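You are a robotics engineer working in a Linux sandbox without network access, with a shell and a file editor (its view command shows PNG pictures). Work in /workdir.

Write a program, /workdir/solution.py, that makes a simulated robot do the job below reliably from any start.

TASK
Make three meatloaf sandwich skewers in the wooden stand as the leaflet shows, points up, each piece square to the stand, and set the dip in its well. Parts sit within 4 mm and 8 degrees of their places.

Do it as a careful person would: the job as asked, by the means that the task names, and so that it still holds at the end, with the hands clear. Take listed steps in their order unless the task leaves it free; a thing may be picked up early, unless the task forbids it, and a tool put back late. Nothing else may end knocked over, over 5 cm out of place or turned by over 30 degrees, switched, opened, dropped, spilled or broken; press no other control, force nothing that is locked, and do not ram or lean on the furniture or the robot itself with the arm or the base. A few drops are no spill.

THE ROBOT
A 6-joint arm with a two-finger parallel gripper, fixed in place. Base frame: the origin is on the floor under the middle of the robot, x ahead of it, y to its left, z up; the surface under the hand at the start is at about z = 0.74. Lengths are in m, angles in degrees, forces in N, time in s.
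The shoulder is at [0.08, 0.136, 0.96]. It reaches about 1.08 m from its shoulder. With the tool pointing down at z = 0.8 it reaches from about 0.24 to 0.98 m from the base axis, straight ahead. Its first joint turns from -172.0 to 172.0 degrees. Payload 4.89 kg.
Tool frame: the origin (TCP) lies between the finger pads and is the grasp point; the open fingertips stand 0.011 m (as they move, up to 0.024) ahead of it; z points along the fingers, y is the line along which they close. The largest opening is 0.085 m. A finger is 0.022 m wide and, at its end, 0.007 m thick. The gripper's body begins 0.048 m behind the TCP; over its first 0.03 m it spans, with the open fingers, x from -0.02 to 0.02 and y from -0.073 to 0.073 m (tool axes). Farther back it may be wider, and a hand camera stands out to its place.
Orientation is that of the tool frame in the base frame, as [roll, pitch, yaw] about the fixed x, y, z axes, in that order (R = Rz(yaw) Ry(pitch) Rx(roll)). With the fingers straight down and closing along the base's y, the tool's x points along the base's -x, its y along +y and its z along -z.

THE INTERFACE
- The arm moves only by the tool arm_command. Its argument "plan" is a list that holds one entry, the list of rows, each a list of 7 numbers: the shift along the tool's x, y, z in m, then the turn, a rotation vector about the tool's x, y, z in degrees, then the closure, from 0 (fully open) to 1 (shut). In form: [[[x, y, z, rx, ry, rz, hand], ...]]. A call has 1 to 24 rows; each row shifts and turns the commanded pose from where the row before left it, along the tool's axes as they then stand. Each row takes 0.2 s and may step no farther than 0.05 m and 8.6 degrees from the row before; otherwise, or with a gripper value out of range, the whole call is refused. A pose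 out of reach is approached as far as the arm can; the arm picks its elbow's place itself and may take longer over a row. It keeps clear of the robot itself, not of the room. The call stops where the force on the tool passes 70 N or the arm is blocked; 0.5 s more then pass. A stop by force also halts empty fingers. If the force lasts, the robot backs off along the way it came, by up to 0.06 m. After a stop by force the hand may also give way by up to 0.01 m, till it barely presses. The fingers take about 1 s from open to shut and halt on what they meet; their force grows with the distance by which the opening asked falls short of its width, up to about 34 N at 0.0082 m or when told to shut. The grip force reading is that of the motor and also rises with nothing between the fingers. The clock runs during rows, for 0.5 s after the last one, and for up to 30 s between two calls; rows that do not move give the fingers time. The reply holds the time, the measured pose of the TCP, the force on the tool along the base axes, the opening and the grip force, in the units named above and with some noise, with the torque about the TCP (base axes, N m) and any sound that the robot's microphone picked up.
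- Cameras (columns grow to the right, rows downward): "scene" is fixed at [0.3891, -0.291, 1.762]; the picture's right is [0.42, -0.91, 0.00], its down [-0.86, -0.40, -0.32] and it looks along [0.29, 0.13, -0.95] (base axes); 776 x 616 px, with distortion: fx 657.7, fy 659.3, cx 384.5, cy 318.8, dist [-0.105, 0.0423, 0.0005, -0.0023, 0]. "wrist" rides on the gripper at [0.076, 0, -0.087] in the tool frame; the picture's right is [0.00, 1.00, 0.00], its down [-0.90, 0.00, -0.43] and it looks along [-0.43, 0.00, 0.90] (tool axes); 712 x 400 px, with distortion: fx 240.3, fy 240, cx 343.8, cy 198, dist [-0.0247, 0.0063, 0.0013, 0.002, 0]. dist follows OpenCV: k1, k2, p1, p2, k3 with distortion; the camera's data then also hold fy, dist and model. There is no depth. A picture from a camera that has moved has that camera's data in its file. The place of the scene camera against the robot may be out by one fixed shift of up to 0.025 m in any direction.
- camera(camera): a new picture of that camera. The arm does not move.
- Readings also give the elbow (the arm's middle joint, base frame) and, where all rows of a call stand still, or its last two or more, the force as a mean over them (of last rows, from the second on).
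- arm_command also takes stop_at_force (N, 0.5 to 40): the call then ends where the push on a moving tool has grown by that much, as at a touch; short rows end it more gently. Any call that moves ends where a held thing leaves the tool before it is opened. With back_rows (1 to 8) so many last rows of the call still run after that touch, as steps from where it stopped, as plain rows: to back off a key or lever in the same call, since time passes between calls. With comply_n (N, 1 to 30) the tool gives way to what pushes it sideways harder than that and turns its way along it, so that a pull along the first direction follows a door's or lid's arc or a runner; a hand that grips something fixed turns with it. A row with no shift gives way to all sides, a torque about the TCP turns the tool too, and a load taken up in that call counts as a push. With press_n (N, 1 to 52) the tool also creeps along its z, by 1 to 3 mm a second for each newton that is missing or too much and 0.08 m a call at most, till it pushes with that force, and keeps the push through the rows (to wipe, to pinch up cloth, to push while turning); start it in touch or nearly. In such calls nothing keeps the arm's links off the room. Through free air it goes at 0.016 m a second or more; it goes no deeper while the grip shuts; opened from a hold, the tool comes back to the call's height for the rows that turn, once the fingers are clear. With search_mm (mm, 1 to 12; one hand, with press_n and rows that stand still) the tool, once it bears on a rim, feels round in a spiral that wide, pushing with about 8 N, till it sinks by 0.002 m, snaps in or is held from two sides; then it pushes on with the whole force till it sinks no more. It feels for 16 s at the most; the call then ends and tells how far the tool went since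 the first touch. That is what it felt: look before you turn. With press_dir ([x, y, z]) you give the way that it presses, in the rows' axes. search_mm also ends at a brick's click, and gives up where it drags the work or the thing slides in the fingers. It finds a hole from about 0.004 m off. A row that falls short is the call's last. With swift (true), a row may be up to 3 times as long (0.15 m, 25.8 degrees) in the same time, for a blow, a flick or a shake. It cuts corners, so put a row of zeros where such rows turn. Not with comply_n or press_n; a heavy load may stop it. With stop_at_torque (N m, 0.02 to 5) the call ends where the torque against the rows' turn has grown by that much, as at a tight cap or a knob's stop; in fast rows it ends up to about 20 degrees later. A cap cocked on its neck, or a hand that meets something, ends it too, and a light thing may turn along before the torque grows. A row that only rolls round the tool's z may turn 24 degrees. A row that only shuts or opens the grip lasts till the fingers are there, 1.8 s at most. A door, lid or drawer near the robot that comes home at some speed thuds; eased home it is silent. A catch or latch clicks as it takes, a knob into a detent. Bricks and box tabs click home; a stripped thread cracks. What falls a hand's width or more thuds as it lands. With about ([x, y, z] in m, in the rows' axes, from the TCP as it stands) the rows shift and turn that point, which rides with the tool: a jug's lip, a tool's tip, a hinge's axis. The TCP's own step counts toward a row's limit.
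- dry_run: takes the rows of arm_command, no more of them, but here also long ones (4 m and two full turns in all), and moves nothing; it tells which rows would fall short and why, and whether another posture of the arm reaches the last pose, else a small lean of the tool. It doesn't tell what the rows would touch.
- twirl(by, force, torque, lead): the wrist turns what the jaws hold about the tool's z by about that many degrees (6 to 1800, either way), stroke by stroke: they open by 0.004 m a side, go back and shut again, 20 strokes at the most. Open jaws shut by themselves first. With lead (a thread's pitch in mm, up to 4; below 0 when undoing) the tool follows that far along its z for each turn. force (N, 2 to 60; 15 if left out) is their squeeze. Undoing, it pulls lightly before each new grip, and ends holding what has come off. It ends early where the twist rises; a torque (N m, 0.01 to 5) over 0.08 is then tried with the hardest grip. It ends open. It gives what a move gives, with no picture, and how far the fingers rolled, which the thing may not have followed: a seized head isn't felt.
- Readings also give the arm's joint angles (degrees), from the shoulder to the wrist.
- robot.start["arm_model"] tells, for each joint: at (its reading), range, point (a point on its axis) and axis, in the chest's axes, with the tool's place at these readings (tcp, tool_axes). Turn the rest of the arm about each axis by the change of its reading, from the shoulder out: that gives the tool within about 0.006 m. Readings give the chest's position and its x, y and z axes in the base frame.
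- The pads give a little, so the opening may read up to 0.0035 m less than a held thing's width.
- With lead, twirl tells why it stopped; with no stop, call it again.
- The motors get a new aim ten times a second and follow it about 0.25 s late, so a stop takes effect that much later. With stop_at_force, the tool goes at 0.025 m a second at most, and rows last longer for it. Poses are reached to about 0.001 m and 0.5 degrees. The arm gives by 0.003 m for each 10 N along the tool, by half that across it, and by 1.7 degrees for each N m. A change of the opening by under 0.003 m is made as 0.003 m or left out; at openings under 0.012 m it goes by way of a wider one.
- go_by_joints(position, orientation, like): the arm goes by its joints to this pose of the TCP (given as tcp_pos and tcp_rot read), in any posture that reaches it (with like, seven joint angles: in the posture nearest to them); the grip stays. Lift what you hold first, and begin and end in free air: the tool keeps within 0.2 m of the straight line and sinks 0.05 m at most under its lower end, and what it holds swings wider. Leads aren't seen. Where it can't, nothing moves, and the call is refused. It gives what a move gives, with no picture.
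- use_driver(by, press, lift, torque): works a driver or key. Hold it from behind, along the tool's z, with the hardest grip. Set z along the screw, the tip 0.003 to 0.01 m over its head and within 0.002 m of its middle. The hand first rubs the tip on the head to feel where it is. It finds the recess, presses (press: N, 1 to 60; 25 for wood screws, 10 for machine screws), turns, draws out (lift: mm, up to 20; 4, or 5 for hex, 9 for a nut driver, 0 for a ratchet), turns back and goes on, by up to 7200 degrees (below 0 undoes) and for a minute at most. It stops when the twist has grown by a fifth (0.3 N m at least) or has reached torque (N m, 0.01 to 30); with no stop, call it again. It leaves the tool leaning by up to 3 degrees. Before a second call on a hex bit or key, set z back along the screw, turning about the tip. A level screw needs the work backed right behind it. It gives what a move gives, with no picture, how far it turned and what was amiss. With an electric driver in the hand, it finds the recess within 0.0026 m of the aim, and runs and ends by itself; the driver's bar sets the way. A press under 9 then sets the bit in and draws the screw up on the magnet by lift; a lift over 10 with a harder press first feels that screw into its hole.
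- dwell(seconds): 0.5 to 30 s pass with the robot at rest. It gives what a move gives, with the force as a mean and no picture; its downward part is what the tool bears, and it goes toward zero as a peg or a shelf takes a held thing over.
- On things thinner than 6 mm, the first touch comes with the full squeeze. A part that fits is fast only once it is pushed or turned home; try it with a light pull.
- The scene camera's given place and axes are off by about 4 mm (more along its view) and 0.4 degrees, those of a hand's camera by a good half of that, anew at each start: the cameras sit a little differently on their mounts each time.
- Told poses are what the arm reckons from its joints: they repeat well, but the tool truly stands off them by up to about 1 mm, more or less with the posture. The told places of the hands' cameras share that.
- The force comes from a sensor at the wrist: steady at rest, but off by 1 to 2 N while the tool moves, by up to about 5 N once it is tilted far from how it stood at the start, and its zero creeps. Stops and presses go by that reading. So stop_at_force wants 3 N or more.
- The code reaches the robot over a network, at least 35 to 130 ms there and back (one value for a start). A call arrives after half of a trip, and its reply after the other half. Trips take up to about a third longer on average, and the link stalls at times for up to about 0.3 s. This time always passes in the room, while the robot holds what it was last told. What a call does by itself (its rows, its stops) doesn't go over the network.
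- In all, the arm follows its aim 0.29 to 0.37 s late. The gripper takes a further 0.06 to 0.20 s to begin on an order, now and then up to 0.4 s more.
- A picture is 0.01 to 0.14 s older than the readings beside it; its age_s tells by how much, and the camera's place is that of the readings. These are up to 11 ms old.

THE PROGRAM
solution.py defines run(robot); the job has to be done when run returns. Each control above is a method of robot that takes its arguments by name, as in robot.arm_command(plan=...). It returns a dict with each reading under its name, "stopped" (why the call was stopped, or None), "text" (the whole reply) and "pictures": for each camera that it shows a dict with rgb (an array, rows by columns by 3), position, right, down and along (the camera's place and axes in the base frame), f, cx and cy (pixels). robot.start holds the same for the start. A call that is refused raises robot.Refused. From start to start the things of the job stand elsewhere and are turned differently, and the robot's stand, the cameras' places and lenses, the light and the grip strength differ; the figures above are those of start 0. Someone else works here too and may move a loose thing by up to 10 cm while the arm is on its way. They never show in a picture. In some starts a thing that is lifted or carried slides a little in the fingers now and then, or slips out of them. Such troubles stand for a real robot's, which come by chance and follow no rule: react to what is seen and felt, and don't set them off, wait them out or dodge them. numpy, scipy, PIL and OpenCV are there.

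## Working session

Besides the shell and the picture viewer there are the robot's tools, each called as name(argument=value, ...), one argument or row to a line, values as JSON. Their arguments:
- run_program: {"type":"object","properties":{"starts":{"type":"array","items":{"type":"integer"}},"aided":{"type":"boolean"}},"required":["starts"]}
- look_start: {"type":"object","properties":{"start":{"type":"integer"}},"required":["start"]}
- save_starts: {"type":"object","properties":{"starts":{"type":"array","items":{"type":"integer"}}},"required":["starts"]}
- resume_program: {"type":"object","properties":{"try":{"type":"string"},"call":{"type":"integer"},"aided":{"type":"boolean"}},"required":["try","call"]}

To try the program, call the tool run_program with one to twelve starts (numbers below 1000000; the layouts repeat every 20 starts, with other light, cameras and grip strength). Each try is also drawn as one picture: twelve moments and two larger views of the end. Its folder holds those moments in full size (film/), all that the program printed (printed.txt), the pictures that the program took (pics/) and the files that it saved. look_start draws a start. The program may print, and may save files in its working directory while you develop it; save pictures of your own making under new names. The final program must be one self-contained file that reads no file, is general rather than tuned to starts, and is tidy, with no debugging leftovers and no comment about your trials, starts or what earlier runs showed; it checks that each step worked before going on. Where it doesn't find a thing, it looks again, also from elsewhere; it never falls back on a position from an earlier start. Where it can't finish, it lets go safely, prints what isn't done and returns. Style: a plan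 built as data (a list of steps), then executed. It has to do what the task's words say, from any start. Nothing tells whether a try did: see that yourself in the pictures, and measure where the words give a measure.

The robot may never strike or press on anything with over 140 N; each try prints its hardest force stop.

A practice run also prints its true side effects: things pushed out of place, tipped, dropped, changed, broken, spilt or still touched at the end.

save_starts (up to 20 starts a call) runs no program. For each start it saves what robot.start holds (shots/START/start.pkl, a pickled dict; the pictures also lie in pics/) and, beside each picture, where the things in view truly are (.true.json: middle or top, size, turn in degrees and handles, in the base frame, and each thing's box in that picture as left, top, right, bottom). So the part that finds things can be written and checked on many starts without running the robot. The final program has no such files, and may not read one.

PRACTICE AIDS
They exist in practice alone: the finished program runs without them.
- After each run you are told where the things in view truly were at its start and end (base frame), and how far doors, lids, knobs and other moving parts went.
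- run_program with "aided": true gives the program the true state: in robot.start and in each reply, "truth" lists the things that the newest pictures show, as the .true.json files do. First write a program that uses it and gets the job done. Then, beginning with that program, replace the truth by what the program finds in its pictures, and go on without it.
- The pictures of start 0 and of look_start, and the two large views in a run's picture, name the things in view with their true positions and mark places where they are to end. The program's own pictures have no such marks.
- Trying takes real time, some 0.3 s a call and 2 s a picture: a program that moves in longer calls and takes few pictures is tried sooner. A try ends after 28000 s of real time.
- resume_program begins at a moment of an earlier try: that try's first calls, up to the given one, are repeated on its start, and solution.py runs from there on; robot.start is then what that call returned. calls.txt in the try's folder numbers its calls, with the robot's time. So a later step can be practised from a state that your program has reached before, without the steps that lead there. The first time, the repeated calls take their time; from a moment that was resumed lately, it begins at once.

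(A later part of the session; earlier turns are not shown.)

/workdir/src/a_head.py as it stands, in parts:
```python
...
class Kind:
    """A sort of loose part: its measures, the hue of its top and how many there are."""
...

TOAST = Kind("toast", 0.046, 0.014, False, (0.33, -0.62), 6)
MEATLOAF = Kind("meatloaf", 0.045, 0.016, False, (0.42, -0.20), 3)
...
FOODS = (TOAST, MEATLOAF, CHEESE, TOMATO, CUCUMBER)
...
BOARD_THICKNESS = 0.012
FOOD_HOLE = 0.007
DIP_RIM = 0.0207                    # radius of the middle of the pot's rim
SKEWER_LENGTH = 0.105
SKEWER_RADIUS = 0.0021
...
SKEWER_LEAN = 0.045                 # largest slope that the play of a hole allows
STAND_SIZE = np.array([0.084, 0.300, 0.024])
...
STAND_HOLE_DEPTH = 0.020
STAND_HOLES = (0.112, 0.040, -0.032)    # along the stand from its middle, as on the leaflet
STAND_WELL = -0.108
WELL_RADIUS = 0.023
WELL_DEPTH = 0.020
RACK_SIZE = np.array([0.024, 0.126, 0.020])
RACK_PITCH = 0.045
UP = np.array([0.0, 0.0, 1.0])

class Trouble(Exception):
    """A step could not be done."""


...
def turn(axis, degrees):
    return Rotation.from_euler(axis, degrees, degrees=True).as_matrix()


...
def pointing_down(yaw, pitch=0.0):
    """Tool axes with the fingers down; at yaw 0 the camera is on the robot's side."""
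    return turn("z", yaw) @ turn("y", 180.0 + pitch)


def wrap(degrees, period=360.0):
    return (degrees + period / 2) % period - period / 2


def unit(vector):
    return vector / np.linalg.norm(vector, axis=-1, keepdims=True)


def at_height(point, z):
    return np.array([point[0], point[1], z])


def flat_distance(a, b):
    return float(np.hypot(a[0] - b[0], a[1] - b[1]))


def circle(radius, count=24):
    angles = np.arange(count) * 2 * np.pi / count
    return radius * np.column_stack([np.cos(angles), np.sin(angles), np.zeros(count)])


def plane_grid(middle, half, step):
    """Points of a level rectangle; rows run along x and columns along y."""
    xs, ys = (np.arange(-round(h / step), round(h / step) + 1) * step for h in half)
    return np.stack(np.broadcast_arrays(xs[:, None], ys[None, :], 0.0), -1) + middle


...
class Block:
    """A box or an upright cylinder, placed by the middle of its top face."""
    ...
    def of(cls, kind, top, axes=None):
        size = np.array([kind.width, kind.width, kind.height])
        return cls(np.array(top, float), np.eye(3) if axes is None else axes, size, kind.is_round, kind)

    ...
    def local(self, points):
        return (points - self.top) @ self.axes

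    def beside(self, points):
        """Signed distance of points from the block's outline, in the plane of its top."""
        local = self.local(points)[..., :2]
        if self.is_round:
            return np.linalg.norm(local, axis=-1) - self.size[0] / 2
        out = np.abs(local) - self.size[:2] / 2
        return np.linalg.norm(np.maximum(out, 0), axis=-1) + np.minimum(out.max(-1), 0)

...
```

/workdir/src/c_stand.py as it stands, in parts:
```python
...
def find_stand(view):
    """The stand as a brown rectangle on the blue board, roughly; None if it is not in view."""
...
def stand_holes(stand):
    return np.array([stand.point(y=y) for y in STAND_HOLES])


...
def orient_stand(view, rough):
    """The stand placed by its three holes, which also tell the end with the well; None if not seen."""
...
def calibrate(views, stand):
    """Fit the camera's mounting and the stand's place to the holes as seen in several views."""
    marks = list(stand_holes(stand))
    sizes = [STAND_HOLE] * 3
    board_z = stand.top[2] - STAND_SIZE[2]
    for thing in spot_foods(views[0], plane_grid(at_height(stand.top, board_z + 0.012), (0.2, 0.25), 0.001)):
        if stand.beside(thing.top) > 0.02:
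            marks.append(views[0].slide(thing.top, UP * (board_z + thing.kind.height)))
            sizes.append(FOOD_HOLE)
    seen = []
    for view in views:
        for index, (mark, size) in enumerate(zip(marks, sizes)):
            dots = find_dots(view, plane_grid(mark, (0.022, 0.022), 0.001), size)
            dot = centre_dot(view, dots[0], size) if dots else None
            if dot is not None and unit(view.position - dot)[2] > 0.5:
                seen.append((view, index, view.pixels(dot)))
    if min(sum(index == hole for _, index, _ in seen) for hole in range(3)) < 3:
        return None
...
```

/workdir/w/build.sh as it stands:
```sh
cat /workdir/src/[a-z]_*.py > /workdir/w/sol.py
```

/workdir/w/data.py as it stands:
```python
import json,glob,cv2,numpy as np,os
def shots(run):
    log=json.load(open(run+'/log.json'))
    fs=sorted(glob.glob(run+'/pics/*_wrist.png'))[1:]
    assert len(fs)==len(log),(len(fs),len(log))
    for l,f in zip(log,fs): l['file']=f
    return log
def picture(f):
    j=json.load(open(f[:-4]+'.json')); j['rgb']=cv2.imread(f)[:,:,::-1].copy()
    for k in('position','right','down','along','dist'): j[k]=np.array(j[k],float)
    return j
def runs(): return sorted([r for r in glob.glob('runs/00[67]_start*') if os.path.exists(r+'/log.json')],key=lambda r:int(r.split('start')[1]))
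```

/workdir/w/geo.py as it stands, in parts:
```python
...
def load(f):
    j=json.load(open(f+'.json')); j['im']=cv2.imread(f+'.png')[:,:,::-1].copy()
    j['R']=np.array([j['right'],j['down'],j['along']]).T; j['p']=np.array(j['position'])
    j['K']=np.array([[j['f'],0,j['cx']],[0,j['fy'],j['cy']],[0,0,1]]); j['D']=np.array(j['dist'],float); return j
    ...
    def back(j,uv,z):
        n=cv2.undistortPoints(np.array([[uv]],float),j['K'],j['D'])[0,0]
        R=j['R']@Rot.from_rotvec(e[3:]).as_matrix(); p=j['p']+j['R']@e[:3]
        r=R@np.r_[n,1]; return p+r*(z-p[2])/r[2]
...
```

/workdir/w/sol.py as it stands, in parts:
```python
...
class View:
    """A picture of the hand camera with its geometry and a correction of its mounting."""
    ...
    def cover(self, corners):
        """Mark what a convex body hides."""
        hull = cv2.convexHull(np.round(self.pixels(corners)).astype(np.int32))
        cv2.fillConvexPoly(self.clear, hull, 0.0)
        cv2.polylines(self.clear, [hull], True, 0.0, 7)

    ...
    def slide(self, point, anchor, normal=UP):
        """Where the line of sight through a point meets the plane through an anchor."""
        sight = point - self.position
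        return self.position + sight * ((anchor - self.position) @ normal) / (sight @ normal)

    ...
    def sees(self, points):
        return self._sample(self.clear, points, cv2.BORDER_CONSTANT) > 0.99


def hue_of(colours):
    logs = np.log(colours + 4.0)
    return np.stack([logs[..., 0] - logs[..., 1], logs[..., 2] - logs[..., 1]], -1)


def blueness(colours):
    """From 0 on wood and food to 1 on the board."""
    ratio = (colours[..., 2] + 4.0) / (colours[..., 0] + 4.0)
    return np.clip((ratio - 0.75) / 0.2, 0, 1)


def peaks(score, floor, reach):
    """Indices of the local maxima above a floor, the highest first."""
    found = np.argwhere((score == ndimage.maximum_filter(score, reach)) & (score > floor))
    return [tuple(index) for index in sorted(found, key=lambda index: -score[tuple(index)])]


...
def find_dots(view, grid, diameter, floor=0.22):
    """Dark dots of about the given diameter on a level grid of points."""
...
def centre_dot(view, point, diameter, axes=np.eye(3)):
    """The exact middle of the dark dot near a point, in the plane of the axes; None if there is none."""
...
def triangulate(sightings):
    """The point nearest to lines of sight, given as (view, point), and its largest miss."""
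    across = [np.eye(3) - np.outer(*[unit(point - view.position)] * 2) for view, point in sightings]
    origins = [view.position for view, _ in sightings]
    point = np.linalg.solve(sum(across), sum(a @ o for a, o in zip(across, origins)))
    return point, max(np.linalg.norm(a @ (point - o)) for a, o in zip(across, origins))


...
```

View /workdir/w/a.png

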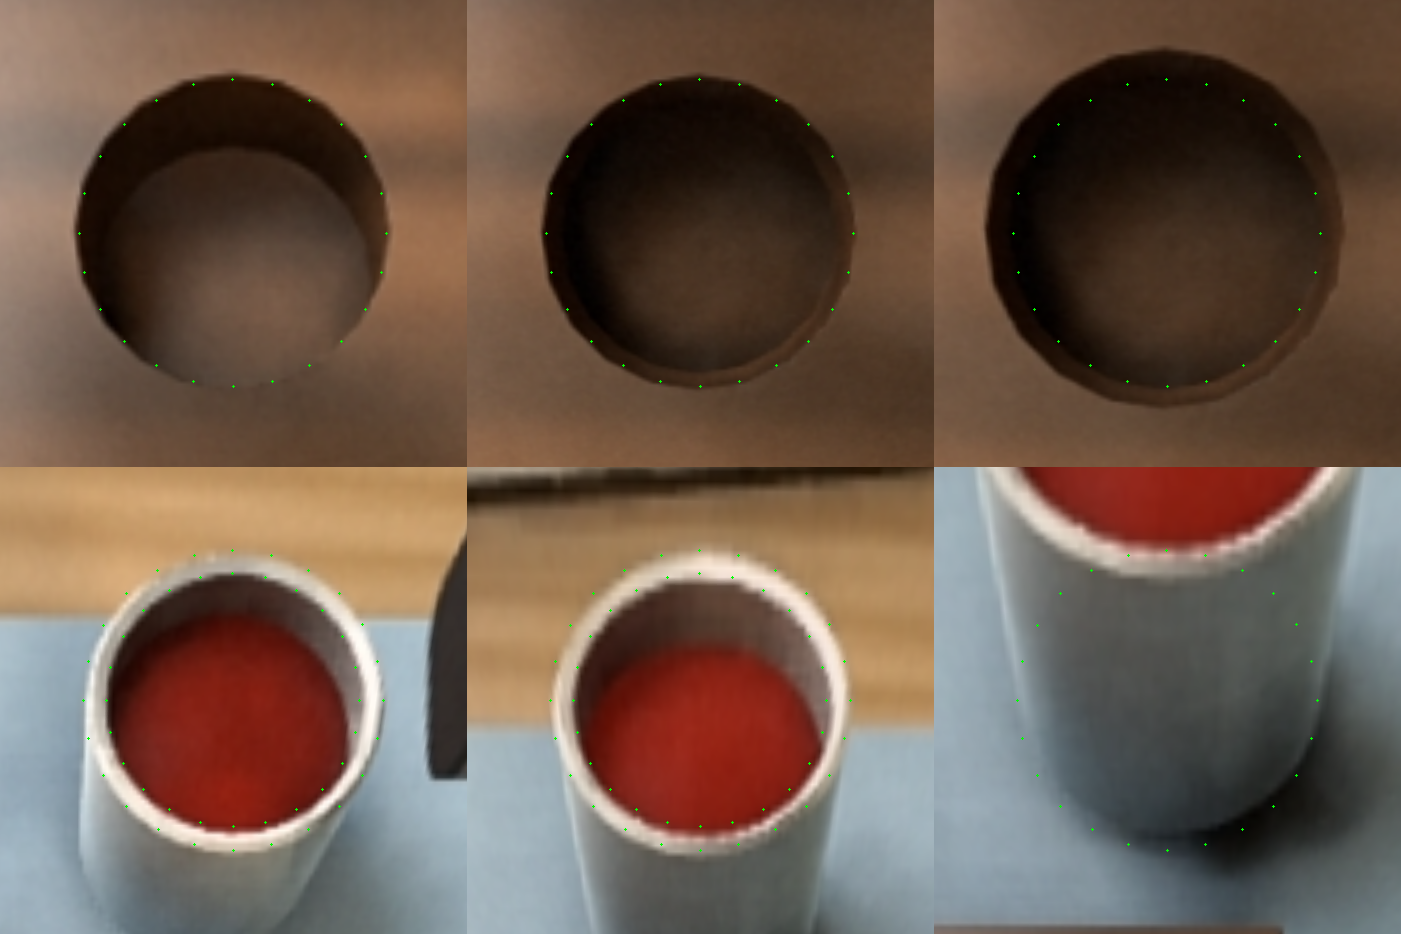

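```bash
cd /workdir; python3 - <<'E'
import re
s=open('src/a_head.py').read()
a=s.index('TOAST = Kind'); b=s.index('FOODS =')
s=s[:a]+'''TOAST = Kind("toast", 0.046, 0.014, False, (0.26, -0.55), 6)
MEATLOAF = Kind("meatloaf", 0.045, 0.016, False, (0.30, -0.22), 3)
CHEESE = Kind("cheese", 0.047, 0.010, False, (0.24, -1.05), 1)
TOMATO = Kind("tomato", 0.046, 0.010, True, (0.95, -0.38), 1)
CUCUMBER = Kind("cucumber", 0.044, 0.010, True, (-0.11, -0.38), 1)
DIP = Kind("dip", 0.0446, 0.038, True, (1.20, -0.20), 1)
'''+s[b:]
s=s.replace("DIP_RIM = 0.0207 ","DIP_RIM = 0.0208 ").replace("WELL_RADIUS = 0.023\n","WELL_RADIUS = 0.0233\n")
open('src/a_head.py','w').write(s)
s=open('src/c_stand.py').read()
a=s.index('    board_z = stand.top'); b=s.index('    seen = []')
s=s[:a]+'''    for sighting in spot_foods(views[0], stand.top[2] - STAND_SIZE[2]):
        if 0.02 < stand.beside(sighting.point) < 0.15:
            marks.append(sighting.point)
            sizes.append(FOOD_HOLE)
'''+s[b:]
s+='''def find_board(views, stand):
    """The blue board, from the straight edges between blue and wood round the stand."""
    step = 0.001
    grid = plane_grid(stand.point(z=-STAND_SIZE[2]), (0.36, 0.62), 0.003)
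    blue = sum(view.sees(grid) * (blueness(view.colours(grid)) - 0.5) for view in views) > 0
    labels, _ = ndimage.label(ndimage.binary_opening(blue, iterations=3))
    board = labels == 1 + np.bincount(labels.ravel(), minlength=2)[1:].argmax()
    if board.sum() * 0.003 ** 2 < 0.08:
        return None
    (x, y), size, yaw = cv2.minAreaRect(np.float32(grid[board][:, :2] * 1000))
    middle, size = np.array([x / 1000, y / 1000, grid[0, 0, 2]]), np.array(size) / 1000
    offsets = np.arange(-0.04, 0.02, step)

    def edge(axes, axis, sign):
        lengthwise = np.linspace(-0.45, 0.45, 80)[:, None, None] * size[1 - axis] * axes[:, 1 - axis]
        points = middle + lengthwise + sign * (size[axis] / 2 + offsets[:, None]) * axes[:, axis]
        seen = np.array([view.sees(points).all(1) for view in views])
        blue = np.array([blueness(view.colours(points)) for view in views])[seen].reshape(-1, len(offsets))
        drop = -ndimage.gaussian_filter1d(blue, 1.5, axis=1, order=1).sum(0)
        return drop.max(), sign * (size[axis] / 2 + offsets[drop.argmax()])

    def sides(axes):
        return np.array([[edge(axes, axis, sign) for sign in (-1, 1)] for axis in (0, 1)])

    axes = max((turn("z", yaw + more) for more in np.arange(-3, 3.1, 0.25)), key=lambda a: sides(a)[..., 0].sum())
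    limits = sides(axes)[..., 1]
    return Block(middle + axes[:, :2] @ limits.mean(1), axes, np.array([*np.ptp(limits, axis=1), BOARD_THICKNESS]))


class Clutter:
    """Whatever stands beside the board and is not a part, such as the leaflet, taken as a steep mound."""
    STEP = 0.004
    SLOPE = 0.35

    def __init__(self, views, board, things):
        self.table_z = board.top[2] - BOARD_THICKNESS
        grid = plane_grid(at_height(board.top, self.table_z), (0.40, 0.60), self.STEP)
        self.corner = grid[0, 0, :2]
        beside = board.beside(grid)
        looks, wood = np.zeros(grid.shape[:2]), np.zeros(grid.shape[:2], bool)
        for view in views:
            seen = view.sees(grid)
            hue = hue_of(view.colours(grid))
            fringe = seen & (beside > 0.01) & (beside < 0.035)
            if fringe.sum() > 200:
                wood |= seen & (np.linalg.norm(hue - np.median(hue[fringe], 0), axis=-1) < 0.13)
                looks += seen
        other = (looks > 0) & ~ndimage.binary_opening(wood) & (beside > 0.008)
        for thing in things:
            other &= thing.beside(grid) > 0.008
        other = ndimage.binary_opening(other, iterations=2)
        self.gap = (ndimage.distance_transform_edt(~other) - ndimage.distance_transform_edt(other)) * self.STEP

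    def distance(self, points):
        cells = np.moveaxis((points[..., :2] - self.corner) / self.STEP, -1, 0)
        gap = ndimage.map_coordinates(self.gap, cells, order=1, mode="nearest")
        return gap + self.SLOPE * (points[..., 2] - self.table_z)


# --------------------------------------------------------------------------- the skewers

@dataclass
class Shaft:
    """A standing skewer: a point of its axis inside the hole, its slope and how clearly it showed."""
    pivot: np.ndarray
    slope: np.ndarray
    contrast: float = 0.0

    def at(self, z):
        return at_height(self.pivot[:2] + self.slope * (z - self.pivot[2]), z)


def find_rack(views, stand, board):
    """The rack, from the row of three thin upright lines that stand in it; None if they are not seen."""
    step = 0.002
    reach = np.abs(stand.axes.T @ board.axes) @ board.size / 2
    grid = plane_grid(np.zeros(3), reach[:2], step) @ stand.axes.T + board.top
    total, looks = np.zeros(grid.shape[:2]), np.zeros(grid.shape[:2])
    for view in views:
        sight = (grid - view.position) * [1, 1, 0]
        aside = 0.0045 * np.cross(unit(sight + 1e-9), UP)
        ridge = []
        for height in np.linspace(RACK_SIZE[2] + 0.008, 0.085, 7):
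            left, mid, right = (np.log(view.colours(grid + UP * height + k * aside) + 8.0) for k in (-1, 0, 1))
            rise = np.minimum(left - mid, right - mid).clip(0) + np.minimum(mid - left, mid - right).clip(0)
            ridge.append(np.sqrt(np.minimum(rise.max(-1), 0.4)))
        good = view.sees(grid + UP * 0.03) & view.sees(grid + UP * 0.085) & (np.linalg.norm(sight, axis=-1) > 0.08)
        total += good * np.mean(ridge, 0)
        looks += good
    line = ndimage.maximum_filter(total / np.maximum(looks, 2), 2) * (stand.beside(grid) > 0.008)
    row = np.min([ndimage.shift(line, (0, k * RACK_PITCH / step), order=1) for k in (-1, 0, 1)], axis=0)
    index = np.unravel_index(row.argmax(), row.shape)
    if row[index] < 0.2:
        return None
    rack = Block(grid[index] + UP * RACK_SIZE[2], stand.axes, RACK_SIZE); rack.score = row[index]; rack.second=[row[i] for i in peaks(row,0,15)[1:2]]
    return rack


def fit_shaft(views, pivot, low, high, play):
    """Fit the two edges of a standing skewer between two heights, its pivot within play of the given one."""
    step = 0.0002
    offsets = np.arange(-75, 76) * step
    heights = np.arange(low, high, 0.0015)
    shifts = plane_grid(np.zeros(3), (play, play), 0.0004).reshape(-1, 1, 3)
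    slopes = plane_grid(np.zeros(3), (SKEWER_LEAN,) * 2, 0.003).reshape(-1, 3)
    slopes = slopes[None, np.linalg.norm(slopes, axis=1) <= SKEWER_LEAN] + UP
    ends = [pivot + shifts + slopes * (z - pivot[2]) for z in (low, high)]
    share = np.linspace(0, 1, len(heights))[:, None, None]
    lines = np.arange(len(offsets))[:, None] * (1 - share) + np.arange(len(offsets)) * share
    scores = []
    for view in views:
        ahead = unit(at_height(pivot - view.position, 0.0))
        aside = np.cross(ahead, UP)
        strip = at_height(pivot, 0.0) + heights[:, None, None] * UP + offsets[:, None] * aside
        seen = view.sees(strip)[:, 40:-40].all(1)
        if seen.mean() < 0.5:
            continue
        light = np.log(view.colours(strip) + 8.0)
        slope = ndimage.gaussian_filter(light, (1.0, 1.5, 0), order=(0, 1, 0), mode="nearest")
        edge = np.linalg.norm(slope, axis=-1) / step * 0.001
        edge = edge / (edge + 0.3)
        left, right = (ndimage.shift(edge, (0, k * SKEWER_RADIUS / step), order=1) for k in (-1, 1))
        pair = np.sqrt(left * right)
        table = np.mean([np.interp(lines[i], np.arange(len(offsets)), pair[i]) for i in np.flatnonzero(seen)], 0)
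        cells = []
        for end in ends:
            sight = end - view.position
            cells.append((sight @ aside) * ((pivot - view.position) @ ahead) / (sight @ ahead) / step + 75)
        scores.append(ndimage.map_coordinates(table, cells, order=1) - np.median(table))
    if len(scores) < 2:
        return Shaft(pivot, np.zeros(2))
    score = np.mean(scores, 0)
    i, j = np.unravel_index(score.argmax(), score.shape)
    sh = Shaft(pivot + shifts[i, 0], slopes[0, j, :2], float(np.median([s[i, j] for s in scores]))); sh.all=[s[i,j] for s in scores]; sh.best=[s.max() for s in scores]
    return sh


'''
open('src/c_stand.py','w').write(s)
E
cat > src/d_things.py <<'E'
# --------------------------------------------------------------------------- the loose things

@dataclass
class Sighting:
    """The hole of a piece in one view, with the look of the face round it."""
    view: View
    point: np.ndarray
    hue: np.ndarray
    mottle: float


def ground_in_view(view, z, step):
    """A level grid under the camera, and where the view on it is steep enough to judge."""
    height = view.position[2] - z
    grid = plane_grid(at_height(view.position, z), (height, height), step)
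    good = view.sees(grid) & (np.linalg.norm(grid - at_height(view.position, z), axis=-1) < 1.1 * height)
    rows, columns = np.flatnonzero(good.any(1)), np.flatnonzero(good.any(0))
    return grid[rows[0]:rows[-1] + 1, columns[0]:columns[-1] + 1]


def face_look(view, top, axes=np.eye(3)):
    """The hue of a piece's face, how it changes round the hole, and how mottled it is."""
    disc = top + np.stack([circle(radius, 32) for radius in (0.009, 0.0115, 0.014)], 1) @ axes.T
    colours = view.colours(disc)
    hues = hue_of(colours)
    hue = np.median(hues, (0, 1))
    uneven = np.percentile(np.linalg.norm(hues.mean(1) - hue, axis=-1), 85)
    green = np.log(colours[..., 1] + 8.0)
    mottle = np.median(np.abs(green - (np.roll(green, 2, 0) + np.roll(green, -2, 0)) / 2))
    return hue, uneven, mottle


def hue_miss(hue, kind):
    """How unlike a kind's hue this is; a warmer or colder light counts less, and so does a deeper colour."""
    miss = hue - kind.hue
    deeper = unit(np.array(kind.hue))
    if np.linalg.norm(kind.hue) > 0.9:
        miss = miss - deeper * (miss @ deeper) * (1.0 if miss @ deeper > 0 else 0.4)
    warmer = unit(np.array([0.83, -0.55]))
    return float(np.linalg.norm(miss - 0.5 * warmer * (miss @ warmer)))


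def spot_foods(view, board_z):
    """Pierced pieces in one view: a dark dot in an evenly coloured face."""
    found = []
    for dot in find_dots(view, ground_in_view(view, board_z + 0.012, 0.001), FOOD_HOLE):
        hue, uneven, mottle = face_look(view, dot)
        if uneven < 0.15 + 0.3 * np.linalg.norm(hue) ** 2 and min(hue_miss(hue, kind) for kind in FOODS) < 0.3:
            dot = centre_dot(view, dot, FOOD_HOLE)
            if dot is not None:
                found.append(Sighting(view, dot, hue, mottle))
    return found


def match_holes(sightings, board_z):
    """Group sightings of the same hole; gives (point, sightings) for each hole."""
    def agrees(sighting, point):
        gap = np.linalg.norm(sighting.view.slide(sighting.point, point) - point)
        return gap < 0.008 * np.linalg.norm(point - sighting.view.position)

    groups = []
    for index, a in enumerate(sightings):
        for b in sightings[:index]:
            apart = unit(a.point - a.view.position) @ unit(b.point - b.view.position) < np.cos(np.radians(12))
            if a.view is not b.view and apart and flat_distance(a.point, b.point) < 0.08:
                point, _ = triangulate([(a.view, a.point), (b.view, b.point)])
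                if -0.008 < point[2] - board_z < 0.075 and agrees(a, point):
                    group = [s for s in sightings if agrees(s, point)]
                    groups.append(group)
    holes, used = [], set()
    for group in sorted(groups, key=len, reverse=True):
        if len(group) > 1 and not used & set(map(id, group)):
            used |= set(map(id, group))
            holes.append((triangulate([(s.view, s.point) for s in group])[0], group))
    return holes


def outline(kind):
    """Points on the upper edge of a piece, in runs of four, and the outward direction at each."""
    if kind.is_round:
        outward = circle(1.0, 48)
        return (outward * kind.width / 2).reshape(-1, 4, 3), outward.reshape(-1, 4, 3)
    outward = np.repeat(circle(1.0, 4), 12, 0)
    lengthwise = np.cross(UP, outward) * np.tile(np.linspace(-0.42, 0.42, 12), 4)[:, None]
    return ((outward / 2 + lengthwise) * kind.width).reshape(-1, 4, 3), outward.reshape(-1, 4, 3)


def edge_support(views, kind, tops, axes):
    """How well the pictures show a piece's edges, from 0 to 1, for each of a stack of poses."""
    rim, outward = outline(kind)
    rim, outward = (np.einsum("nij,rkj->nrki", axes, v) for v in (rim - 0.0004 * outward, outward))
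    normal = axes[:, None, None, :, 2]
    upper = rim + tops[:, None, None] - 0.0004 * normal
    total = weights = 0.0
    for view in views:
        sight = unit(upper - view.position)
        across = unit(np.cross(np.cross(normal, outward), sight))
        across *= 0.9 * np.linalg.norm(tops[0] - view.position) / view.focal[0]
        facing = np.clip(-(sight * outward).sum(-1).mean(-1) / 0.15, 0, 1)
        for points, weight in ((upper, 1 - 0.6 * facing), (upper - normal * (kind.height - 0.0008), 0.6 * facing)):
            jump = np.log((view.colours(points + across) + 8.0) / (view.colours(points - across) + 8.0))
            jump = np.linalg.norm(jump.mean(2), axis=-1)
            weight = weight * view.sees(points).all(-1)
            total = total + (weight * jump / (jump + 0.25)).sum(-1)
            weights = weights + weight.sum(-1)
    return total / np.maximum(weights, 1e-6)


def climb(score, start, steps, rounds=12):
    """Raise a score, which takes a stack of parameter rows, by trying steps that shrink."""
    moves = np.stack(np.meshgrid(*[(0, -1, 1)] * len(start)), -1).reshape(-1, len(start))
    best, steps = np.array(start, float), np.array(steps, float)
    for _ in range(rounds):
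        values = score(best + moves * steps)
        best = best + moves[values.argmax()] * steps
        if values.argmax() == 0:
            steps = steps / 2
    return best, float(values.max())


def leaning_axes(rows):
    """Axes for rows of (yaw, lean about x, lean about y), in degrees."""
    lean = Rotation.from_rotvec(np.column_stack([rows[:, 1:], np.zeros(len(rows))]), degrees=True)
    return (lean * Rotation.from_euler("z", rows[:, :1], degrees=True)).as_matrix()


def fit_piece(views, kind, top, may_lie_flat):
    """The pose of a piece whose hole is at top, and the support that its edges give."""
    def score(rows):
        return edge_support(views, kind, np.tile(top, (len(rows), 1)), leaning_axes(rows))

    yaws = [0.0] if kind.is_round else np.arange(0.0, 90.0, 4.0)
    spin = 0.0 if kind.is_round else 2.0
    rows = np.array([(yaw, 0, 0) for yaw in yaws])
    flat = climb(score, rows[score(rows).argmax()], (spin, 0, 0), 5)
    rows = np.array([(yaw, *lean[:2]) for yaw in yaws for tilt in (8, 15, 22, 29, 37) for lean in circle(tilt, 2 + tilt // 2)])
    leaning = max((climb(score, row, (spin, 3, 3), 8) for row in rows[np.argsort(-score(rows))[:3]]), key=lambda fit: fit[1])
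    is_flat = may_lie_flat and (np.hypot(*leaning[0][1:]) < 8 or leaning[1] < 1.1 * flat[1])
    row, support = flat if is_flat else leaning
    b = Block.of(kind, top, leaning_axes(row[None])[0]); b.dbg=(flat[1],leaning[1],np.hypot(*leaning[0][1:]),may_lie_flat)
    return b, support


def find_foods(views, board, stand, wanted=lambda point: True):
    """The loose pieces that at least two of the views show, each with its kind and pose."""
    board_z = board.top[2]
    found = []
    for top, group in match_holes([s for view in views for s in spot_foods(view, board_z)], board_z):
        if min(flat_distance(top, hole) for hole in stand_holes(stand)) < 0.008 or not wanted(top):
            continue
        hue = max((s.hue for s in group), key=np.linalg.norm)
        nearest = sorted((s.view for s in group), key=lambda view: np.linalg.norm(view.position - top))[:3]
        fits = []
        for kind in FOODS:
            if hue_miss(hue, kind) < min(hue_miss(hue, other) for other in FOODS) + 0.1:
                rests = min(abs(top[2] - kind.height - z) for z in (board_z, board_z - BOARD_THICKNESS, stand.top[2]))
                thing, support = fit_piece(nearest, kind, top, rests < 0.003)
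                thing.support=support; thing.hue=hue; thing.mottle=np.mean([s.mottle for s in group]); thing.miss=hue_miss(hue,kind)
                fits.append((support - hue_miss(hue, kind), support, thing))
        _, support, thing = max(fits, key=lambda fit: fit[0])
        if support > 0.2:
            found.append(thing)
    return found


def rim_support(views, tops, axes):
    """How well the pictures show the pot's white rim, from 0 to 1, for each of a stack of poses."""
    outward = np.einsum("nij,kj->nki", axes, circle(1.0, 32))
    total = weights = 0.0
    for view in views:
        reach = max(0.0028, 2.2 * np.linalg.norm(tops[0] - view.position) / view.focal[0])
        inner, rim, outer = (np.log(view.colours(tops[:, None] + outward * (DIP_RIM + k * reach)) + 8.0) for k in (-1, 0, 1))
        step_in = (rim - inner)[..., 1:].mean(-1).clip(0)
        step_out = (rim - outer).max(-1).clip(0)
        seen = view.sees(tops[:, None] + outward * DIP_RIM)
        total = total + (seen * (0.6 * step_in / (step_in + 0.4) + 0.4 * step_out / (step_out + 0.2))).sum(-1)
        weights = weights + seen.sum(-1)
    return total / np.maximum(weights, 24)


def fit_pot(views, guess):
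    """The pose of the pot whose rim is near a guess, and the support that the rim gives."""
    def score(rows):
        return rim_support(views, rows[:, :3], leaning_axes(np.column_stack([np.zeros(len(rows)), rows[:, 3:]])))

    fits = []
    for lean in (np.zeros(3), *circle(18.0, 6)):
        rows = np.array([(*point, *lean[:2]) for dz in np.arange(-0.012, 0.013, 0.004)
                         for point in plane_grid(guess + UP * dz, (0.012, 0.012), 0.002).reshape(-1, 3)])
        fits.append(climb(score, rows[score(rows).argmax()], (0.001, 0.001, 0.002, 5, 5)))
    row, support = max(fits, key=lambda fit: fit[1])
    tilt=np.hypot(*row[3:])
    if np.hypot(*row[3:]) < 6:
        row, support = climb(score, (*row[:3], 0, 0), (0.0005, 0.0005, 0.0005, 0, 0), 6)
    b=Block.of(DIP, row[:3], leaning_axes(np.array([[0, *row[3:]]]))[0]); b.support=support; b.dbg=tilt
    return b, support


def find_pot(views, board, foods):
    """The pot as a red disc inside a white rim; None if the views do not show it."""
    step = 0.002
    rim_z = board.top[2] + DIP.height - 0.004
    guesses = []
    for view in views:
        grid = ground_in_view(view, rim_z - 0.006, step)
        red = np.clip((hue_of(view.colours(grid))[..., 0] - 0.5) / 0.3, 0, 1) * view.sees(grid)
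        red = ndimage.gaussian_filter(red, 0.008 / step)
        for index in peaks(red, 0.3, 15):
            if all(flat_distance(view.slide(grid[index], food.top), food.top) > 0.02 for food in foods):
                guesses.append((red[index], grid[index]))
    best, pot, tried = 0.3, None, []
    for _, guess in sorted(guesses, key=lambda guess: -guess[0]):
        if len(tried) < 4 and all(flat_distance(guess, other) > 0.02 for other in tried):
            tried.append(guess)
            guess = at_height(np.mean([g for _, g in guesses if flat_distance(g, guess) < 0.02], 0), rim_z)
            showing = [view for view in views if view.sees(guess + circle(0.02, 8)).all()]
            showing = sorted(showing, key=lambda view: np.linalg.norm(view.position - guess))[:3]
            if len(showing) > 1:
                thing, support = fit_pot(showing, guess)
                if support > best:
                    best, pot = support, thing
    return pot


E
sh w/build.sh; cat > w/t_things.py <<'E'
import sys,time,pickle; sys.path.insert(0,'w')
from data import *
from sol import *
np.set_printoptions(precision=2,suppress=True,linewidth=170)
cal=pickle.load(open('w/cal.pkl','rb'))
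R=[]
def cmp(r,tag,things,T,only=None):
    for f in things:
        t=min(T,key=lambda t:flat_distance(t['centre'],f.middle)); d=(f.middle-t['centre'])*1e3
        dy=0 if f.is_round else wrap(f.yaw-t['yaw'],90)
        bad=np.abs(d).max()>(2.5 if tag=='close' else 4) or abs(dy)>4 or abs(f.tilt-t['tilt'])>4 or f.kind.name not in t['name']
        R.append((tag,f.kind.name,*d,dy,f.tilt-t['tilt'],f.support,t['tilt'],bad))
        if bad or (t['tilt'] and tag=='close' and '-v' in sys.argv): print(r[-2:],tag,'BAD' if bad else 'ok',f.kind.name,t['name'],d,'dyaw %.1f tilt %.1f/%d sup %.2f'%(dy,f.tilt,t['tilt'],f.support),np.array(f.dbg))
for r in runs():
    L=shots(r); m,top,axes=cal[r]; stand=Block(top,axes,STAND_SIZE)
    T=list({tuple(t['centre']):t for l in L for t in l['truth'] if t['name'].split()[-1] in('square','slice','pot')}.values())
    def V(l):
        v=View(picture(l['file']),m); v.clear[228:]=0; return v
    S=[V(l) for l in L if l['label']=='survey']
    t0=time.time(); board=find_board(S,stand); t1=time.time(); rack=find_rack(S,stand,board); t2=time.time()
    print(r[-2:],'board',stand.local(board.top)*1e3,board.size*1e3,round(board.yaw,1),'rack',rack and (stand.local(rack.top)*1e3,round(rack.score,2),np.array(rack.second)),'t',round(t1-t0,1),round(t2-t1,1))
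    if rack:
        RV=[V(l) for l in L if l['label']=='rack']
        for v in RV: v.clear[228:,270:420]=1
        for k in(-1,0,1):
            s=fit_shaft(RV,rack.point(y=k*.045,z=-.01),rack.top[2]+.006,.845,.004)
            if '-s' in sys.argv: print('    shaft',stand.local(s.pivot)*1e3,np.degrees(s.slope),np.array(s.all),np.array(s.best))
    if '-s' in sys.argv: continue
    F=find_foods(S,board,stand); p=find_pot(S,board,F); cmp(r,'survey',F+([p] if p else []),T)
    print('    survey found',len(F),p is not None,round(time.time()-t2,1))
    P=[l for l in L if l['label']=='piece']
    for a,b in zip(P[::2],P[1::2]):
        t=a['extra']
        if t['name'].split()[-1] not in('square','slice','pot'): continue
        vs=[V(a),V(b)]
        F=find_foods(vs,board,stand,lambda p:flat_distance(p,t['centre'])<0.03)
        if 'pot' in t['name']:
            p=find_pot(vs,board,find_foods(vs,board,stand)); F+=[p] if p else []
        if len(F)!=1: print('   close: found',len(F),t)
        cmp(r,'close',F,T)
for tag in('survey','close'):
  for k in('toast','meatloaf','cheese','tomato','cucumber','dip'):
    A=np.array([x[2:] for x in R if x[0]==tag and x[1]==k and not x[-1]],float)
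    if len(A): print(tag,k,len(A),'mean',A.mean(0)[:5],'sd',A.std(0)[:5],'sup min',A[:,5].min().round(2))
E
python3 w/t_things.py -s
```

```text
20 board [-35.     0.55 -24.  ] [272. 699.  12.] 0.0 rack (array([-163.  ,  -61.45,   -4.  ]), np.float64(0.31), array([0.3])) t 0.5 0.6Traceback (most recent call last):
  File "/workdir/w/t_things.py", line 27, in <module>
    if '-s' in sys.argv: print('    shaft',stand.local(s.pivot)*1e3,np.degrees(s.slope),np.array(s.all),np.array(s.best))
                                                                                                 ^^^^^
AttributeError: 'Shaft' object has no attribute 'all'
```

```bash
cd /workdir; cat > src/e_hand.py <<'E'
# --------------------------------------------------------------------------- the arm

FULL_OPENING = 0.085
PAD_HALF_WIDTH = 0.011
PALM = 0.048                        # behind the TCP
CAMERA = np.array([0.076, 0.0, -0.087])
BASE_AXIS = np.array([0.06, 0.0, 0.96])
ARM_SPAN = 0.802                    # shoulder to wrist with the elbow still a little bent
WRIST_ASIDE, WRIST_LINK, WRIST_TO_TCP, WRIST_RADIUS = 0.134, 0.100, 0.242, 0.07
ROLL_LIMIT = 160.0


class Dropped(Trouble):
    """The thing in the hand has left it."""


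def fingertip(opening):
    """How far the fingertips stand ahead of the TCP."""
    return 0.011 + 0.92 * (np.sqrt(0.05715 ** 2 - (opening / 2 - 0.0049) ** 2) - 0.043)


def heading(axes):
    """The tool's yaw, as in pointing_down."""
    return float(np.degrees(np.arctan2(-axes[0, 1], axes[1, 1])))


def hand_boxes(opening):
    """The hand as boxes (low corner, high corner) in the tool frame; the last three are out of the camera's view."""
    tip, half = fingertip(opening), opening / 2
    finger = [((-PAD_HALF_WIDTH, half, tip - 0.007), (PAD_HALF_WIDTH, half + 0.0075, tip)),
              ((-PAD_HALF_WIDTH, half, tip - 0.038), (PAD_HALF_WIDTH, half + 0.0125, tip - 0.007)),
              ((-0.02, half, tip - 0.065), (0.02, half + 0.031, tip - 0.038)),
              ((-0.02, half, -0.10), (0.02, min(half + 0.045, 0.074), tip - 0.065))]
    boxes = finger + [((x0, -y1, z0), (x1, -y0, z1)) for (x0, y0, z0), (x1, y1, z1) in finger]
    boxes += [((-0.02, -0.045, -0.08), (0.02, 0.045, -PALM)),
              ((-0.04, -0.04, -0.20), (0.04, 0.04, -0.08)),
              ((0.068, -0.018, -0.12), (0.107, 0.018, -0.078)),
              ((-0.062, -0.022, -0.127), (-0.035, 0.022, -0.078))]
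    return np.array(boxes)


def box_points(low, high, spacing=np.inf):
    """Points on the faces of a box; its corners alone if no spacing is given."""
    lines = [np.linspace(a, b, 2 + int((b - a) / spacing)) for a, b in zip(low, high)]
    points = np.stack(np.meshgrid(*lines), -1).reshape(-1, 3)
    return points[(np.isclose(points, low) | np.isclose(points, high)).any(1)]


def hand_points(opening):
    return np.vstack([box_points(low, high, 0.004 if high[2] > -0.02 else 0.009) for low, high in hand_boxes(opening)])


def wrist_joints(position, axes):
    """The middles of the two wrist housings and the arm's azimuth for a tool pose."""
    last = position - WRIST_TO_TCP * axes[:, 2]
    out = last - BASE_AXIS
    azimuth = np.arctan2(out[1], out[0]) - np.arcsin(min(1.0, WRIST_ASIDE / np.hypot(out[0], out[1])))
    shoulder_axis = np.array([-np.sin(azimuth), np.cos(azimuth), 0.0])
    first = last - WRIST_ASIDE * shoulder_axis - WRIST_LINK * unit(np.cross(axes[:, 2], shoulder_axis))
    return np.array([first, last]), np.degrees(azimuth)


def in_reach(position, axes):
    joints, azimuth = wrist_joints(position, axes)
    return 0.25 < np.linalg.norm(joints[0] - BASE_AXIS) < ARM_SPAN and abs(azimuth - heading(axes)) < ROLL_LIMIT


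def drawn_in(position, axes):
    """The position, drawn toward the robot as far as needed to be in reach; None if that does not help."""
    inward = unit(at_height(BASE_AXIS - position, 0.0))
    return next((position + inward * way for way in np.arange(0, 0.4, 0.005) if in_reach(position + inward * way, axes)), None)


def between(start, end, share):
    """The pose at a share of the way between two poses; the tool never turns through its back."""
    yaws = heading(start[1]), heading(end[1])
    first, last = turn("z", -yaws[0]) @ start[1], turn("z", -yaws[1]) @ end[1]
    lean = Rotation.from_rotvec(share * Rotation.from_matrix(first.T @ last).as_rotvec()).as_matrix()
    return start[0] + share * (end[0] - start[0]), turn("z", yaws[0] + share * (yaws[1] - yaws[0])) @ first @ lean


class Hand:
    """Moves the tool to poses in the base frame and keeps track of the commanded pose."""

    def __init__(self, robot):
        self.robot = robot
        self.reading = robot.start
        self.position, self.axes = self.measured()
        self.opening = FULL_OPENING
        self.mount = np.zeros(6)
        self.load = None            # what is held, as a Block in the tool frame

    def measured(self):
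        axes = Rotation.from_euler("xyz", self.reading["tcp_rot"], degrees=True).as_matrix()
        return np.array(self.reading["tcp_pos"], float), axes

    def command(self, rows, **options):
        closure = float(np.clip(1 - self.opening / FULL_OPENING, 0, 1))
        plan = [[[*map(float, row), closure] for row in rows]]
        self.reading = self.robot.arm_command(plan=plan, **options)
        return self.reading["stopped"]

    def move(self, position, axes=None, step=0.045, force=None):
        """Go straight to a pose; with a force, stop at a touch.  Tells whether the pose was reached."""
        start = self.position, self.axes
        end = np.array(position, float), self.axes if axes is None else axes
        swing = abs(heading(end[1]) - heading(start[1])) + np.degrees(np.arccos(np.clip(start[1][:, 2] @ end[1][:, 2], -1, 1)))
        count = int(max(1, np.ceil(np.linalg.norm(end[0] - start[0]) / step), np.ceil(swing / 7.5)))
        poses = [between(start, end, k / count) for k in range(count + 1)]
        rows = [[*(a[1].T @ (b[0] - a[0])), *Rotation.from_matrix(a[1].T @ b[1]).as_rotvec(degrees=True)]
                for a, b in zip(poses, poses[1:])] + [[0.0] * 6]
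        options = {} if force is None else {"stop_at_force": force}
        stopped = None
        while rows and not stopped:
            stopped, rows = self.command(rows[:24], **options), rows[24:]
        now = self.measured()
        arrived = not stopped and np.linalg.norm(now[0] - end[0]) < 0.004
        self.position, self.axes = between(end, now, 0.3 if arrived else 1.0)
        if stopped: dbg('stopped', stopped[:90], self.reading['force'], now[0], end[0])
        if self.load is not None and not self.grips():
            self.load = None
            raise Dropped("it slipped out of the fingers")
        if not arrived and force is None:
            raise Trouble(f"the arm did not get there: {stopped}")
        return arrived

    def search(self, press, reach_mm):
        """Feel for a hole under the held thing and push it in."""
        self.command([[0.0] * 6] * 3, press_n=press, search_mm=reach_mm, press_dir=[float(v) for v in self.axes.T @ -UP])
        self.position, self.axes = self.measured()
        dbg('search', self.reading['text'].split('\n')[-1], self.reading['force'], self.position)

    def set_opening(self, opening):
        self.opening = float(np.clip(opening, 0.0, FULL_OPENING))
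        self.command([[0.0] * 6] * 2)

    def release(self, opening):
        self.load = None
        self.set_opening(opening)

    def grips(self):
        return self.reading["width"] > self.opening + 0.0005 and self.reading["finger_force"] > 0.6

    def to_tool(self, block):
        position, axes = self.measured()
        return Block(axes.T @ (block.top - position), axes.T @ block.axes, block.size, block.is_round, block.kind)

    def to_base(self, block):
        position, axes = self.measured()
        return Block(position + axes @ block.top, axes @ block.axes, block.size, block.is_round, block.kind)

    def pose_for(self, top, axes):
        """The tool pose that gives the held thing this pose."""
        tool_axes = axes @ self.load.axes.T
        return top - tool_axes @ self.load.top, tool_axes

    def look(self):
        position, axes = self.measured()
        picture = self.robot.camera(camera="wrist")["pictures"]["wrist"]
        boxes = hand_boxes(self.reading["width"])[:-3]
        return View(picture, self.mount, [position + box_points(*box) @ axes.T for box in boxes])

    def look_past_load(self):
        view = self.look()
        if self.load is not None:
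            view.cover(self.to_base(self.load).surface())
        return view


E
python3 - <<'E'
s=open('/workdir/src/a_head.py').read()
s=s.replace('''    def beside(self, points):''','''    def surface(self, spacing=0.006):
        """Points on the block's sides."""
        ring = circle(1.0, 32)
        ring /= 1.0 if self.is_round else np.abs(ring).max(1, keepdims=True)
        depths = np.linspace(0, self.size[2], 2 + int(self.size[2] / spacing))
        return self.top + (ring * self.size / 2 - depths[:, None, None] * UP).reshape(-1, 3) @ self.axes.T

    def beside(self, points):''')
s=s.replace('''class Trouble(''','''def dbg(*a): pass


class Trouble(''')
open('/workdir/src/a_head.py','w').write(s)
s=open('/workdir/src/c_stand.py').read()
s=s.replace('''        total += good * np.mean(ridge, 0)
        looks += good
    line = ndimage.maximum_filter(total / np.maximum(looks, 2), 2) * (stand.beside(grid) > 0.008)
''','''        total += good * np.log(ndimage.maximum_filter(np.mean(ridge, 0), 2) + 0.05)
        looks += good
    line = (np.exp(total / np.maximum(looks, 1)) - 0.05) * (looks > 2) * (stand.beside(grid) > 0.008)
''')
open('/workdir/src/c_stand.py','w').write(s)
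E
cat > src/f_job.py <<'E'
# --------------------------------------------------------------------------- the work

LOOKOUTS = ((0.54, -0.12, 1.12), (0.54, 0.20, 1.12), (0.50, -0.42, 1.12), (0.36, -0.10, 1.15), (0.68, -0.10, 1.12))
LOOK_HEIGHT = 0.130                 # of the TCP over the stand: a held piece clears the skewers
SURVEY_HEIGHT = 0.280
CALIBRATION_POSES = (               # x, y, z from the middle hole; yaw, pitch
    (0.00, 0.00, 0.125, 0, 0), (0.01, 0.00, 0.075, 0, 0), (0.00, 0.00, 0.125, 0, -25), (0.04, 0.00, 0.125, 0, 25),
    (0.01, 0.06, 0.125, 45, 0), (0.02, 0.06, 0.125, 90, 0), (0.01, -0.06, 0.125, -45, 0), (0.02, -0.06, 0.125, -90, 0))
SQUEEZE = 0.0027                    # short of a piece's width: a firm hold that leaves no dent
TOUCH = 4.0


@dataclass
class Grasp:
    position: np.ndarray
    axes: np.ndarray
    opening: float
    room: float         # least gap between the hand and anything else
    merit: float
    plain: bool         # straight down on the middle of a thing that lies flat


class Cell:
    """What is known of the table, and the actions that the plan is made of."""

    def __init__(self, robot):
        self.hand = Hand(robot)
        self.stand = self.board = self.rack = self.clutter = None
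        self.things = []
        self.shafts = {}                                # skewers in the stand, by place
        self.racked = [-1, 0, 1]                        # slots of the rack that hold a skewer
        self.stacks = [[] for _ in STAND_HOLES]

    # ---- room to move

    def stack_top(self, place):
        return self.stand.top[2] + sum(kind.height for kind in self.stacks[place])

    @property
    def point_z(self):
        return self.stand.top[2] - STAND_HOLE_DEPTH + SKEWER_LENGTH

    def obstacles(self):
        rod = np.array([0.008, 0.008, SKEWER_LENGTH])
        blocks = [self.stand, self.rack, *self.things]
        blocks += [Block(self.rack.point(y=slot * RACK_PITCH, z=SKEWER_LENGTH - RACK_SIZE[2]), np.eye(3), rod, True)
                   for slot in self.racked]
        for place in self.shafts:
            hole, height = stand_holes(self.stand)[place], self.stack_top(place) - self.stand.top[2]
            blocks.append(Block(at_height(hole, self.point_z), np.eye(3), rod, True))
            blocks.append(Block(hole + UP * height, self.stand.axes, np.array([0.05, 0.05, height])))
        return blocks

    def room(self, points, position, axes, blocks):
        """The least gap between the blocks and points that ride with the tool, or the wrist."""
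        points = position + points @ axes.T
        joints, _ = wrist_joints(position, axes)
        gaps = [self.clutter.distance(points).min() + 0.002, self.clutter.distance(joints).min() - WRIST_RADIUS]
        for block in blocks:
            reach = np.linalg.norm(block.size) / 2
            near = points[points[:, 2] < block.top[2] + reach * np.sin(np.radians(block.tilt)) + 0.02]
            if len(near) and flat_distance(block.middle, position) < reach + 0.2:
                gaps.append(block.distance(near).min())
            gaps.append(block.distance(joints).min() - WRIST_RADIUS)
        return min(gaps)

    def travel(self, position, axes, step=0.045):
        """Go to a pose by way of the lowest level at which hand and load are clear of everything."""
        hand = self.hand
        points = hand_points(hand.opening)
        if hand.load is not None:
            points = np.vstack([points, hand.load.surface()])
        blocks = self.obstacles()
        floor = self.stand.top[2] + (0.008 if hand.load is not None else 0.025)
        count = 2 + int(flat_distance(hand.position, position) / 0.012 + abs(heading(axes) - heading(hand.axes)) / 10)
        poses = [between((hand.position, hand.axes), (position, axes), share) for share in np.linspace(0, 1, count)]
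        level = max(hand.position[2], position[2], *(floor - (points @ pose[1][2]).min() for pose in poses))
        for spot, tool_axes in poses:
            while level < self.point_z + 0.12 and self.room(points, at_height(spot, level), tool_axes, blocks) < 0.01:
                level += 0.01
        if level > hand.position[2] + 0.001:
            hand.move(drawn_in(at_height(hand.position, level), hand.axes), step=step)
        if level > position[2] + 0.001:
            hand.move(drawn_in(at_height(position, level), axes), axes, step)
        hand.move(position, axes, step)

    # ---- looking

    def view_from(self, spot, target):
        """A picture of a target with the camera as near to a spot as the arm allows and the hand not in the way."""
        best = None
        for yaw in self.stand.yaw + np.arange(-120, 121, 30):
            axes = pointing_down(yaw)
            position = drawn_in(spot - axes @ CAMERA, axes)
            if position is not None:
                camera = position + axes @ CAMERA
                sight = axes.T @ (target - camera)
                ahead = np.degrees(np.arctan2(-sight[0], sight[2]))
                cramped = max(0, 0.015 - self.room(hand_points(self.hand.opening), position, axes, []))
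                cost = flat_distance(camera, spot) + 0.01 * max(0, ahead - 24, -4 - ahead) + 0.0004 * abs(yaw) + 20 * cramped
                if best is None or cost < best[0]:
                    best = cost, position, axes
        self.travel(*best[1:])
        return self.hand.look_past_load()

    def views_of(self, target, offsets, height=LOOK_HEIGHT):
        """Pictures of a target from camera places given as offsets in the stand's axes."""
        spots = [at_height(target + self.stand.axes[:, :2] @ offset, self.stand.top[2] + height - CAMERA[2]) for offset in offsets]
        if flat_distance(spots[-1], self.hand.position) < flat_distance(spots[0], self.hand.position):
            spots.reverse()
        return [self.view_from(spot, target) for spot in spots]

    def take_stock(self, views, covered=lambda point: True):
        """Replace what is known of the loose things, where the views cover them, by what they show."""
        foods = find_foods(views, self.board, self.stand, covered)
        kept = [thing for thing in self.things if not covered(thing.top)]
        pot = find_pot(views, self.board, foods + [thing for thing in kept if thing.kind is not DIP])
        if pot is not None and covered(pot.top):
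            foods.append(pot)
            kept = [thing for thing in kept if thing.kind is not DIP]
        self.things = kept + foods

    def inspect(self, target):
        """Look closely at what lies round a point."""
        views = self.views_of(target, ((-0.07, -0.09), (-0.07, 0.09)))
        if np.linalg.norm(views[0].position - views[1].position) < 0.1:
            views += self.views_of(target, ((-0.16, 0.0),))

        def covered(point):
            showing = [view for view in views if view.sees(point + circle(0.016, 8)).all()
                       and flat_distance(view.position, point) < 1.05 * (view.position[2] - point[2])]
            return len(showing) > 1

        self.take_stock(views, covered)

    def survey_views(self, shift=0.0):
        views = []
        axes = pointing_down(self.stand.yaw)
        for x, ys in ((-0.06, (0.33, 0.11, -0.11, -0.33)), (0.10, (-0.33, -0.11, 0.11, 0.33))):
            for y in ys:
                position = drawn_in(self.stand.point(x - shift / 3, y * (1 + 4 * shift), SURVEY_HEIGHT), axes)
                self.hand.move(at_height(self.hand.position, position[2]) if self.clutter is None else self.hand.position) if not views and self.clutter is None else None
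                self.hand.move(position, axes) if self.clutter is None else self.travel(position, axes)
                views.append(self.hand.look())
        return views

    # ---- step: find the stand and calibrate the camera on it

    def locate_stand(self):
        hand = self.hand
        hand.move(at_height(hand.position, max(hand.position[2], LOOKOUTS[0][2] - 0.04)))
        for lookout in LOOKOUTS:
            hand.move(lookout, pointing_down(0))
            rough = find_stand(hand.look())
            if rough is not None:
                hand.move(rough.point(z=LOOK_HEIGHT + 0.02), pointing_down(rough.yaw))
                stand = orient_stand(hand.look(), rough)
                if stand is not None:
                    break
                hand.move(at_height(hand.position, lookout[2]))
        else:
            raise Trouble("the stand is not to be seen")
        views = []
        for x, y, z, yaw, pitch in CALIBRATION_POSES:
            pose = stand_holes(stand)[1] + rough.axes @ [x, y, z], pointing_down(rough.yaw + yaw, pitch)
            if in_reach(*pose):
                hand.move(*pose)
                views.append(hand.look())
        result = calibrate(views, stand)
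        if result is None:
            raise Trouble("the holes of the stand do not show clearly")
        hand.mount, self.stand = result
        dbg('stand', self.stand.top, self.stand.yaw, hand.mount[:3] * 1000, np.degrees(hand.mount[3:]))

    # ---- step: map the board

    def survey(self):
        views = self.survey_views()
        self.board = find_board(views, self.stand)
        self.rack = self.board and find_rack(views, self.stand, self.board)
        if self.rack is None:
            raise Trouble("the board with the rack of skewers is not to be seen")
        self.take_stock(views)
        self.clutter = Clutter(views, self.board, self.things)


E
cat > w/dev.py <<'E'

# ---- development harness
import pickle as _pk, time as _tm
np.set_printoptions(precision=4, suppress=True, linewidth=200)
_LOG=[]
def dbg(*a): print('   .',len(_LOG),*a)
class _Rec:
    def __init__(s,r): s._r=r; s.start=r.start; s.Refused=r.Refused
    def __getattr__(s,n):
        f=getattr(s._r,n)
        def g(**k):
            r=f(**k); _LOG.append((n,k,{a:b for a,b in r.items() if a!='pictures'})); return r
        return g
def _save(robot,extra=None):
    _pk.dump(dict(start={a:b for a,b in robot.start.items() if a!='pictures'},log=_LOG,extra=extra),open('log.pkl','wb'))
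E
sh w/build.sh; cat w/sol.py w/dev.py > solution.py; cat >> solution.py <<'E'
def run(robot):
    c=Cell(_Rec(robot))
    try:
        c.locate_stand(); c.survey()
        dbg('rack',c.stand.local(c.rack.top),c.rack.score,c.rack.second,len(c.things))
        for slot in (1,0,-1):
            c.views_of(c.rack.point(y=slot*RACK_PITCH,z=0.04),((-0.07,-0.08),(-0.075,0),(-0.07,0.08)),0.12)
        for t in sorted(c.things,key=lambda t:t.top[1]):
            dbg('inspect',t.kind.name,t.top); c.inspect(t.top)
    finally:
        _save(robot)
E
cat > w/replay.py <<'E'
import pickle,glob,json,cv2,numpy as np
from data import picture
class Replay:
    class Refused(Exception): pass
    def __init__(s,run):
        d=pickle.load(open(run+'/log.pkl','rb')); s.start=d['start']; s.log=d['log']; s.i=0; s.extra=d['extra']
        fs=sorted(glob.glob(run+'/pics/*_wrist.png'),key=lambda f:int(f.split('/')[-1].split('_')[0]))
        cams=[i for i,l in enumerate(s.log) if l[0]=='camera' and l[1]['camera']=='wrist']
        s.file=dict(zip(cams,fs[len(fs)-len(cams):]))
    def reply(s,i):
        r=dict(s.log[i][2])
        if i in s.file: r['pictures']={'wrist':picture(s.file[i])}
        return r
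    def reading(s,i):
        return next((s.log[j][2] for j in range(i,-1,-1) if 'tcp_pos' in s.log[j][2]),s.start)
    def view(s,i,sol,mount=np.zeros(6)):
        h=sol.Hand(s); h.reading=s.reading(i); h.mount=mount; s.i=i; return h.look()
    def camera(s,**k):
        while s.log[s.i][0]!='camera': s.i+=1
        s.i+=1; return s.reply(s.i-1)
    def arm_command(s,**k):
        assert s.log[s.i][0]=='arm_command',(s.i,s.log[s.i][0])
        s.i+=1; return s.reply(s.i-1)
E
python3 -c "
import sys; sys.path.insert(0,'.')
import solution"
```

```text
(no output)
```

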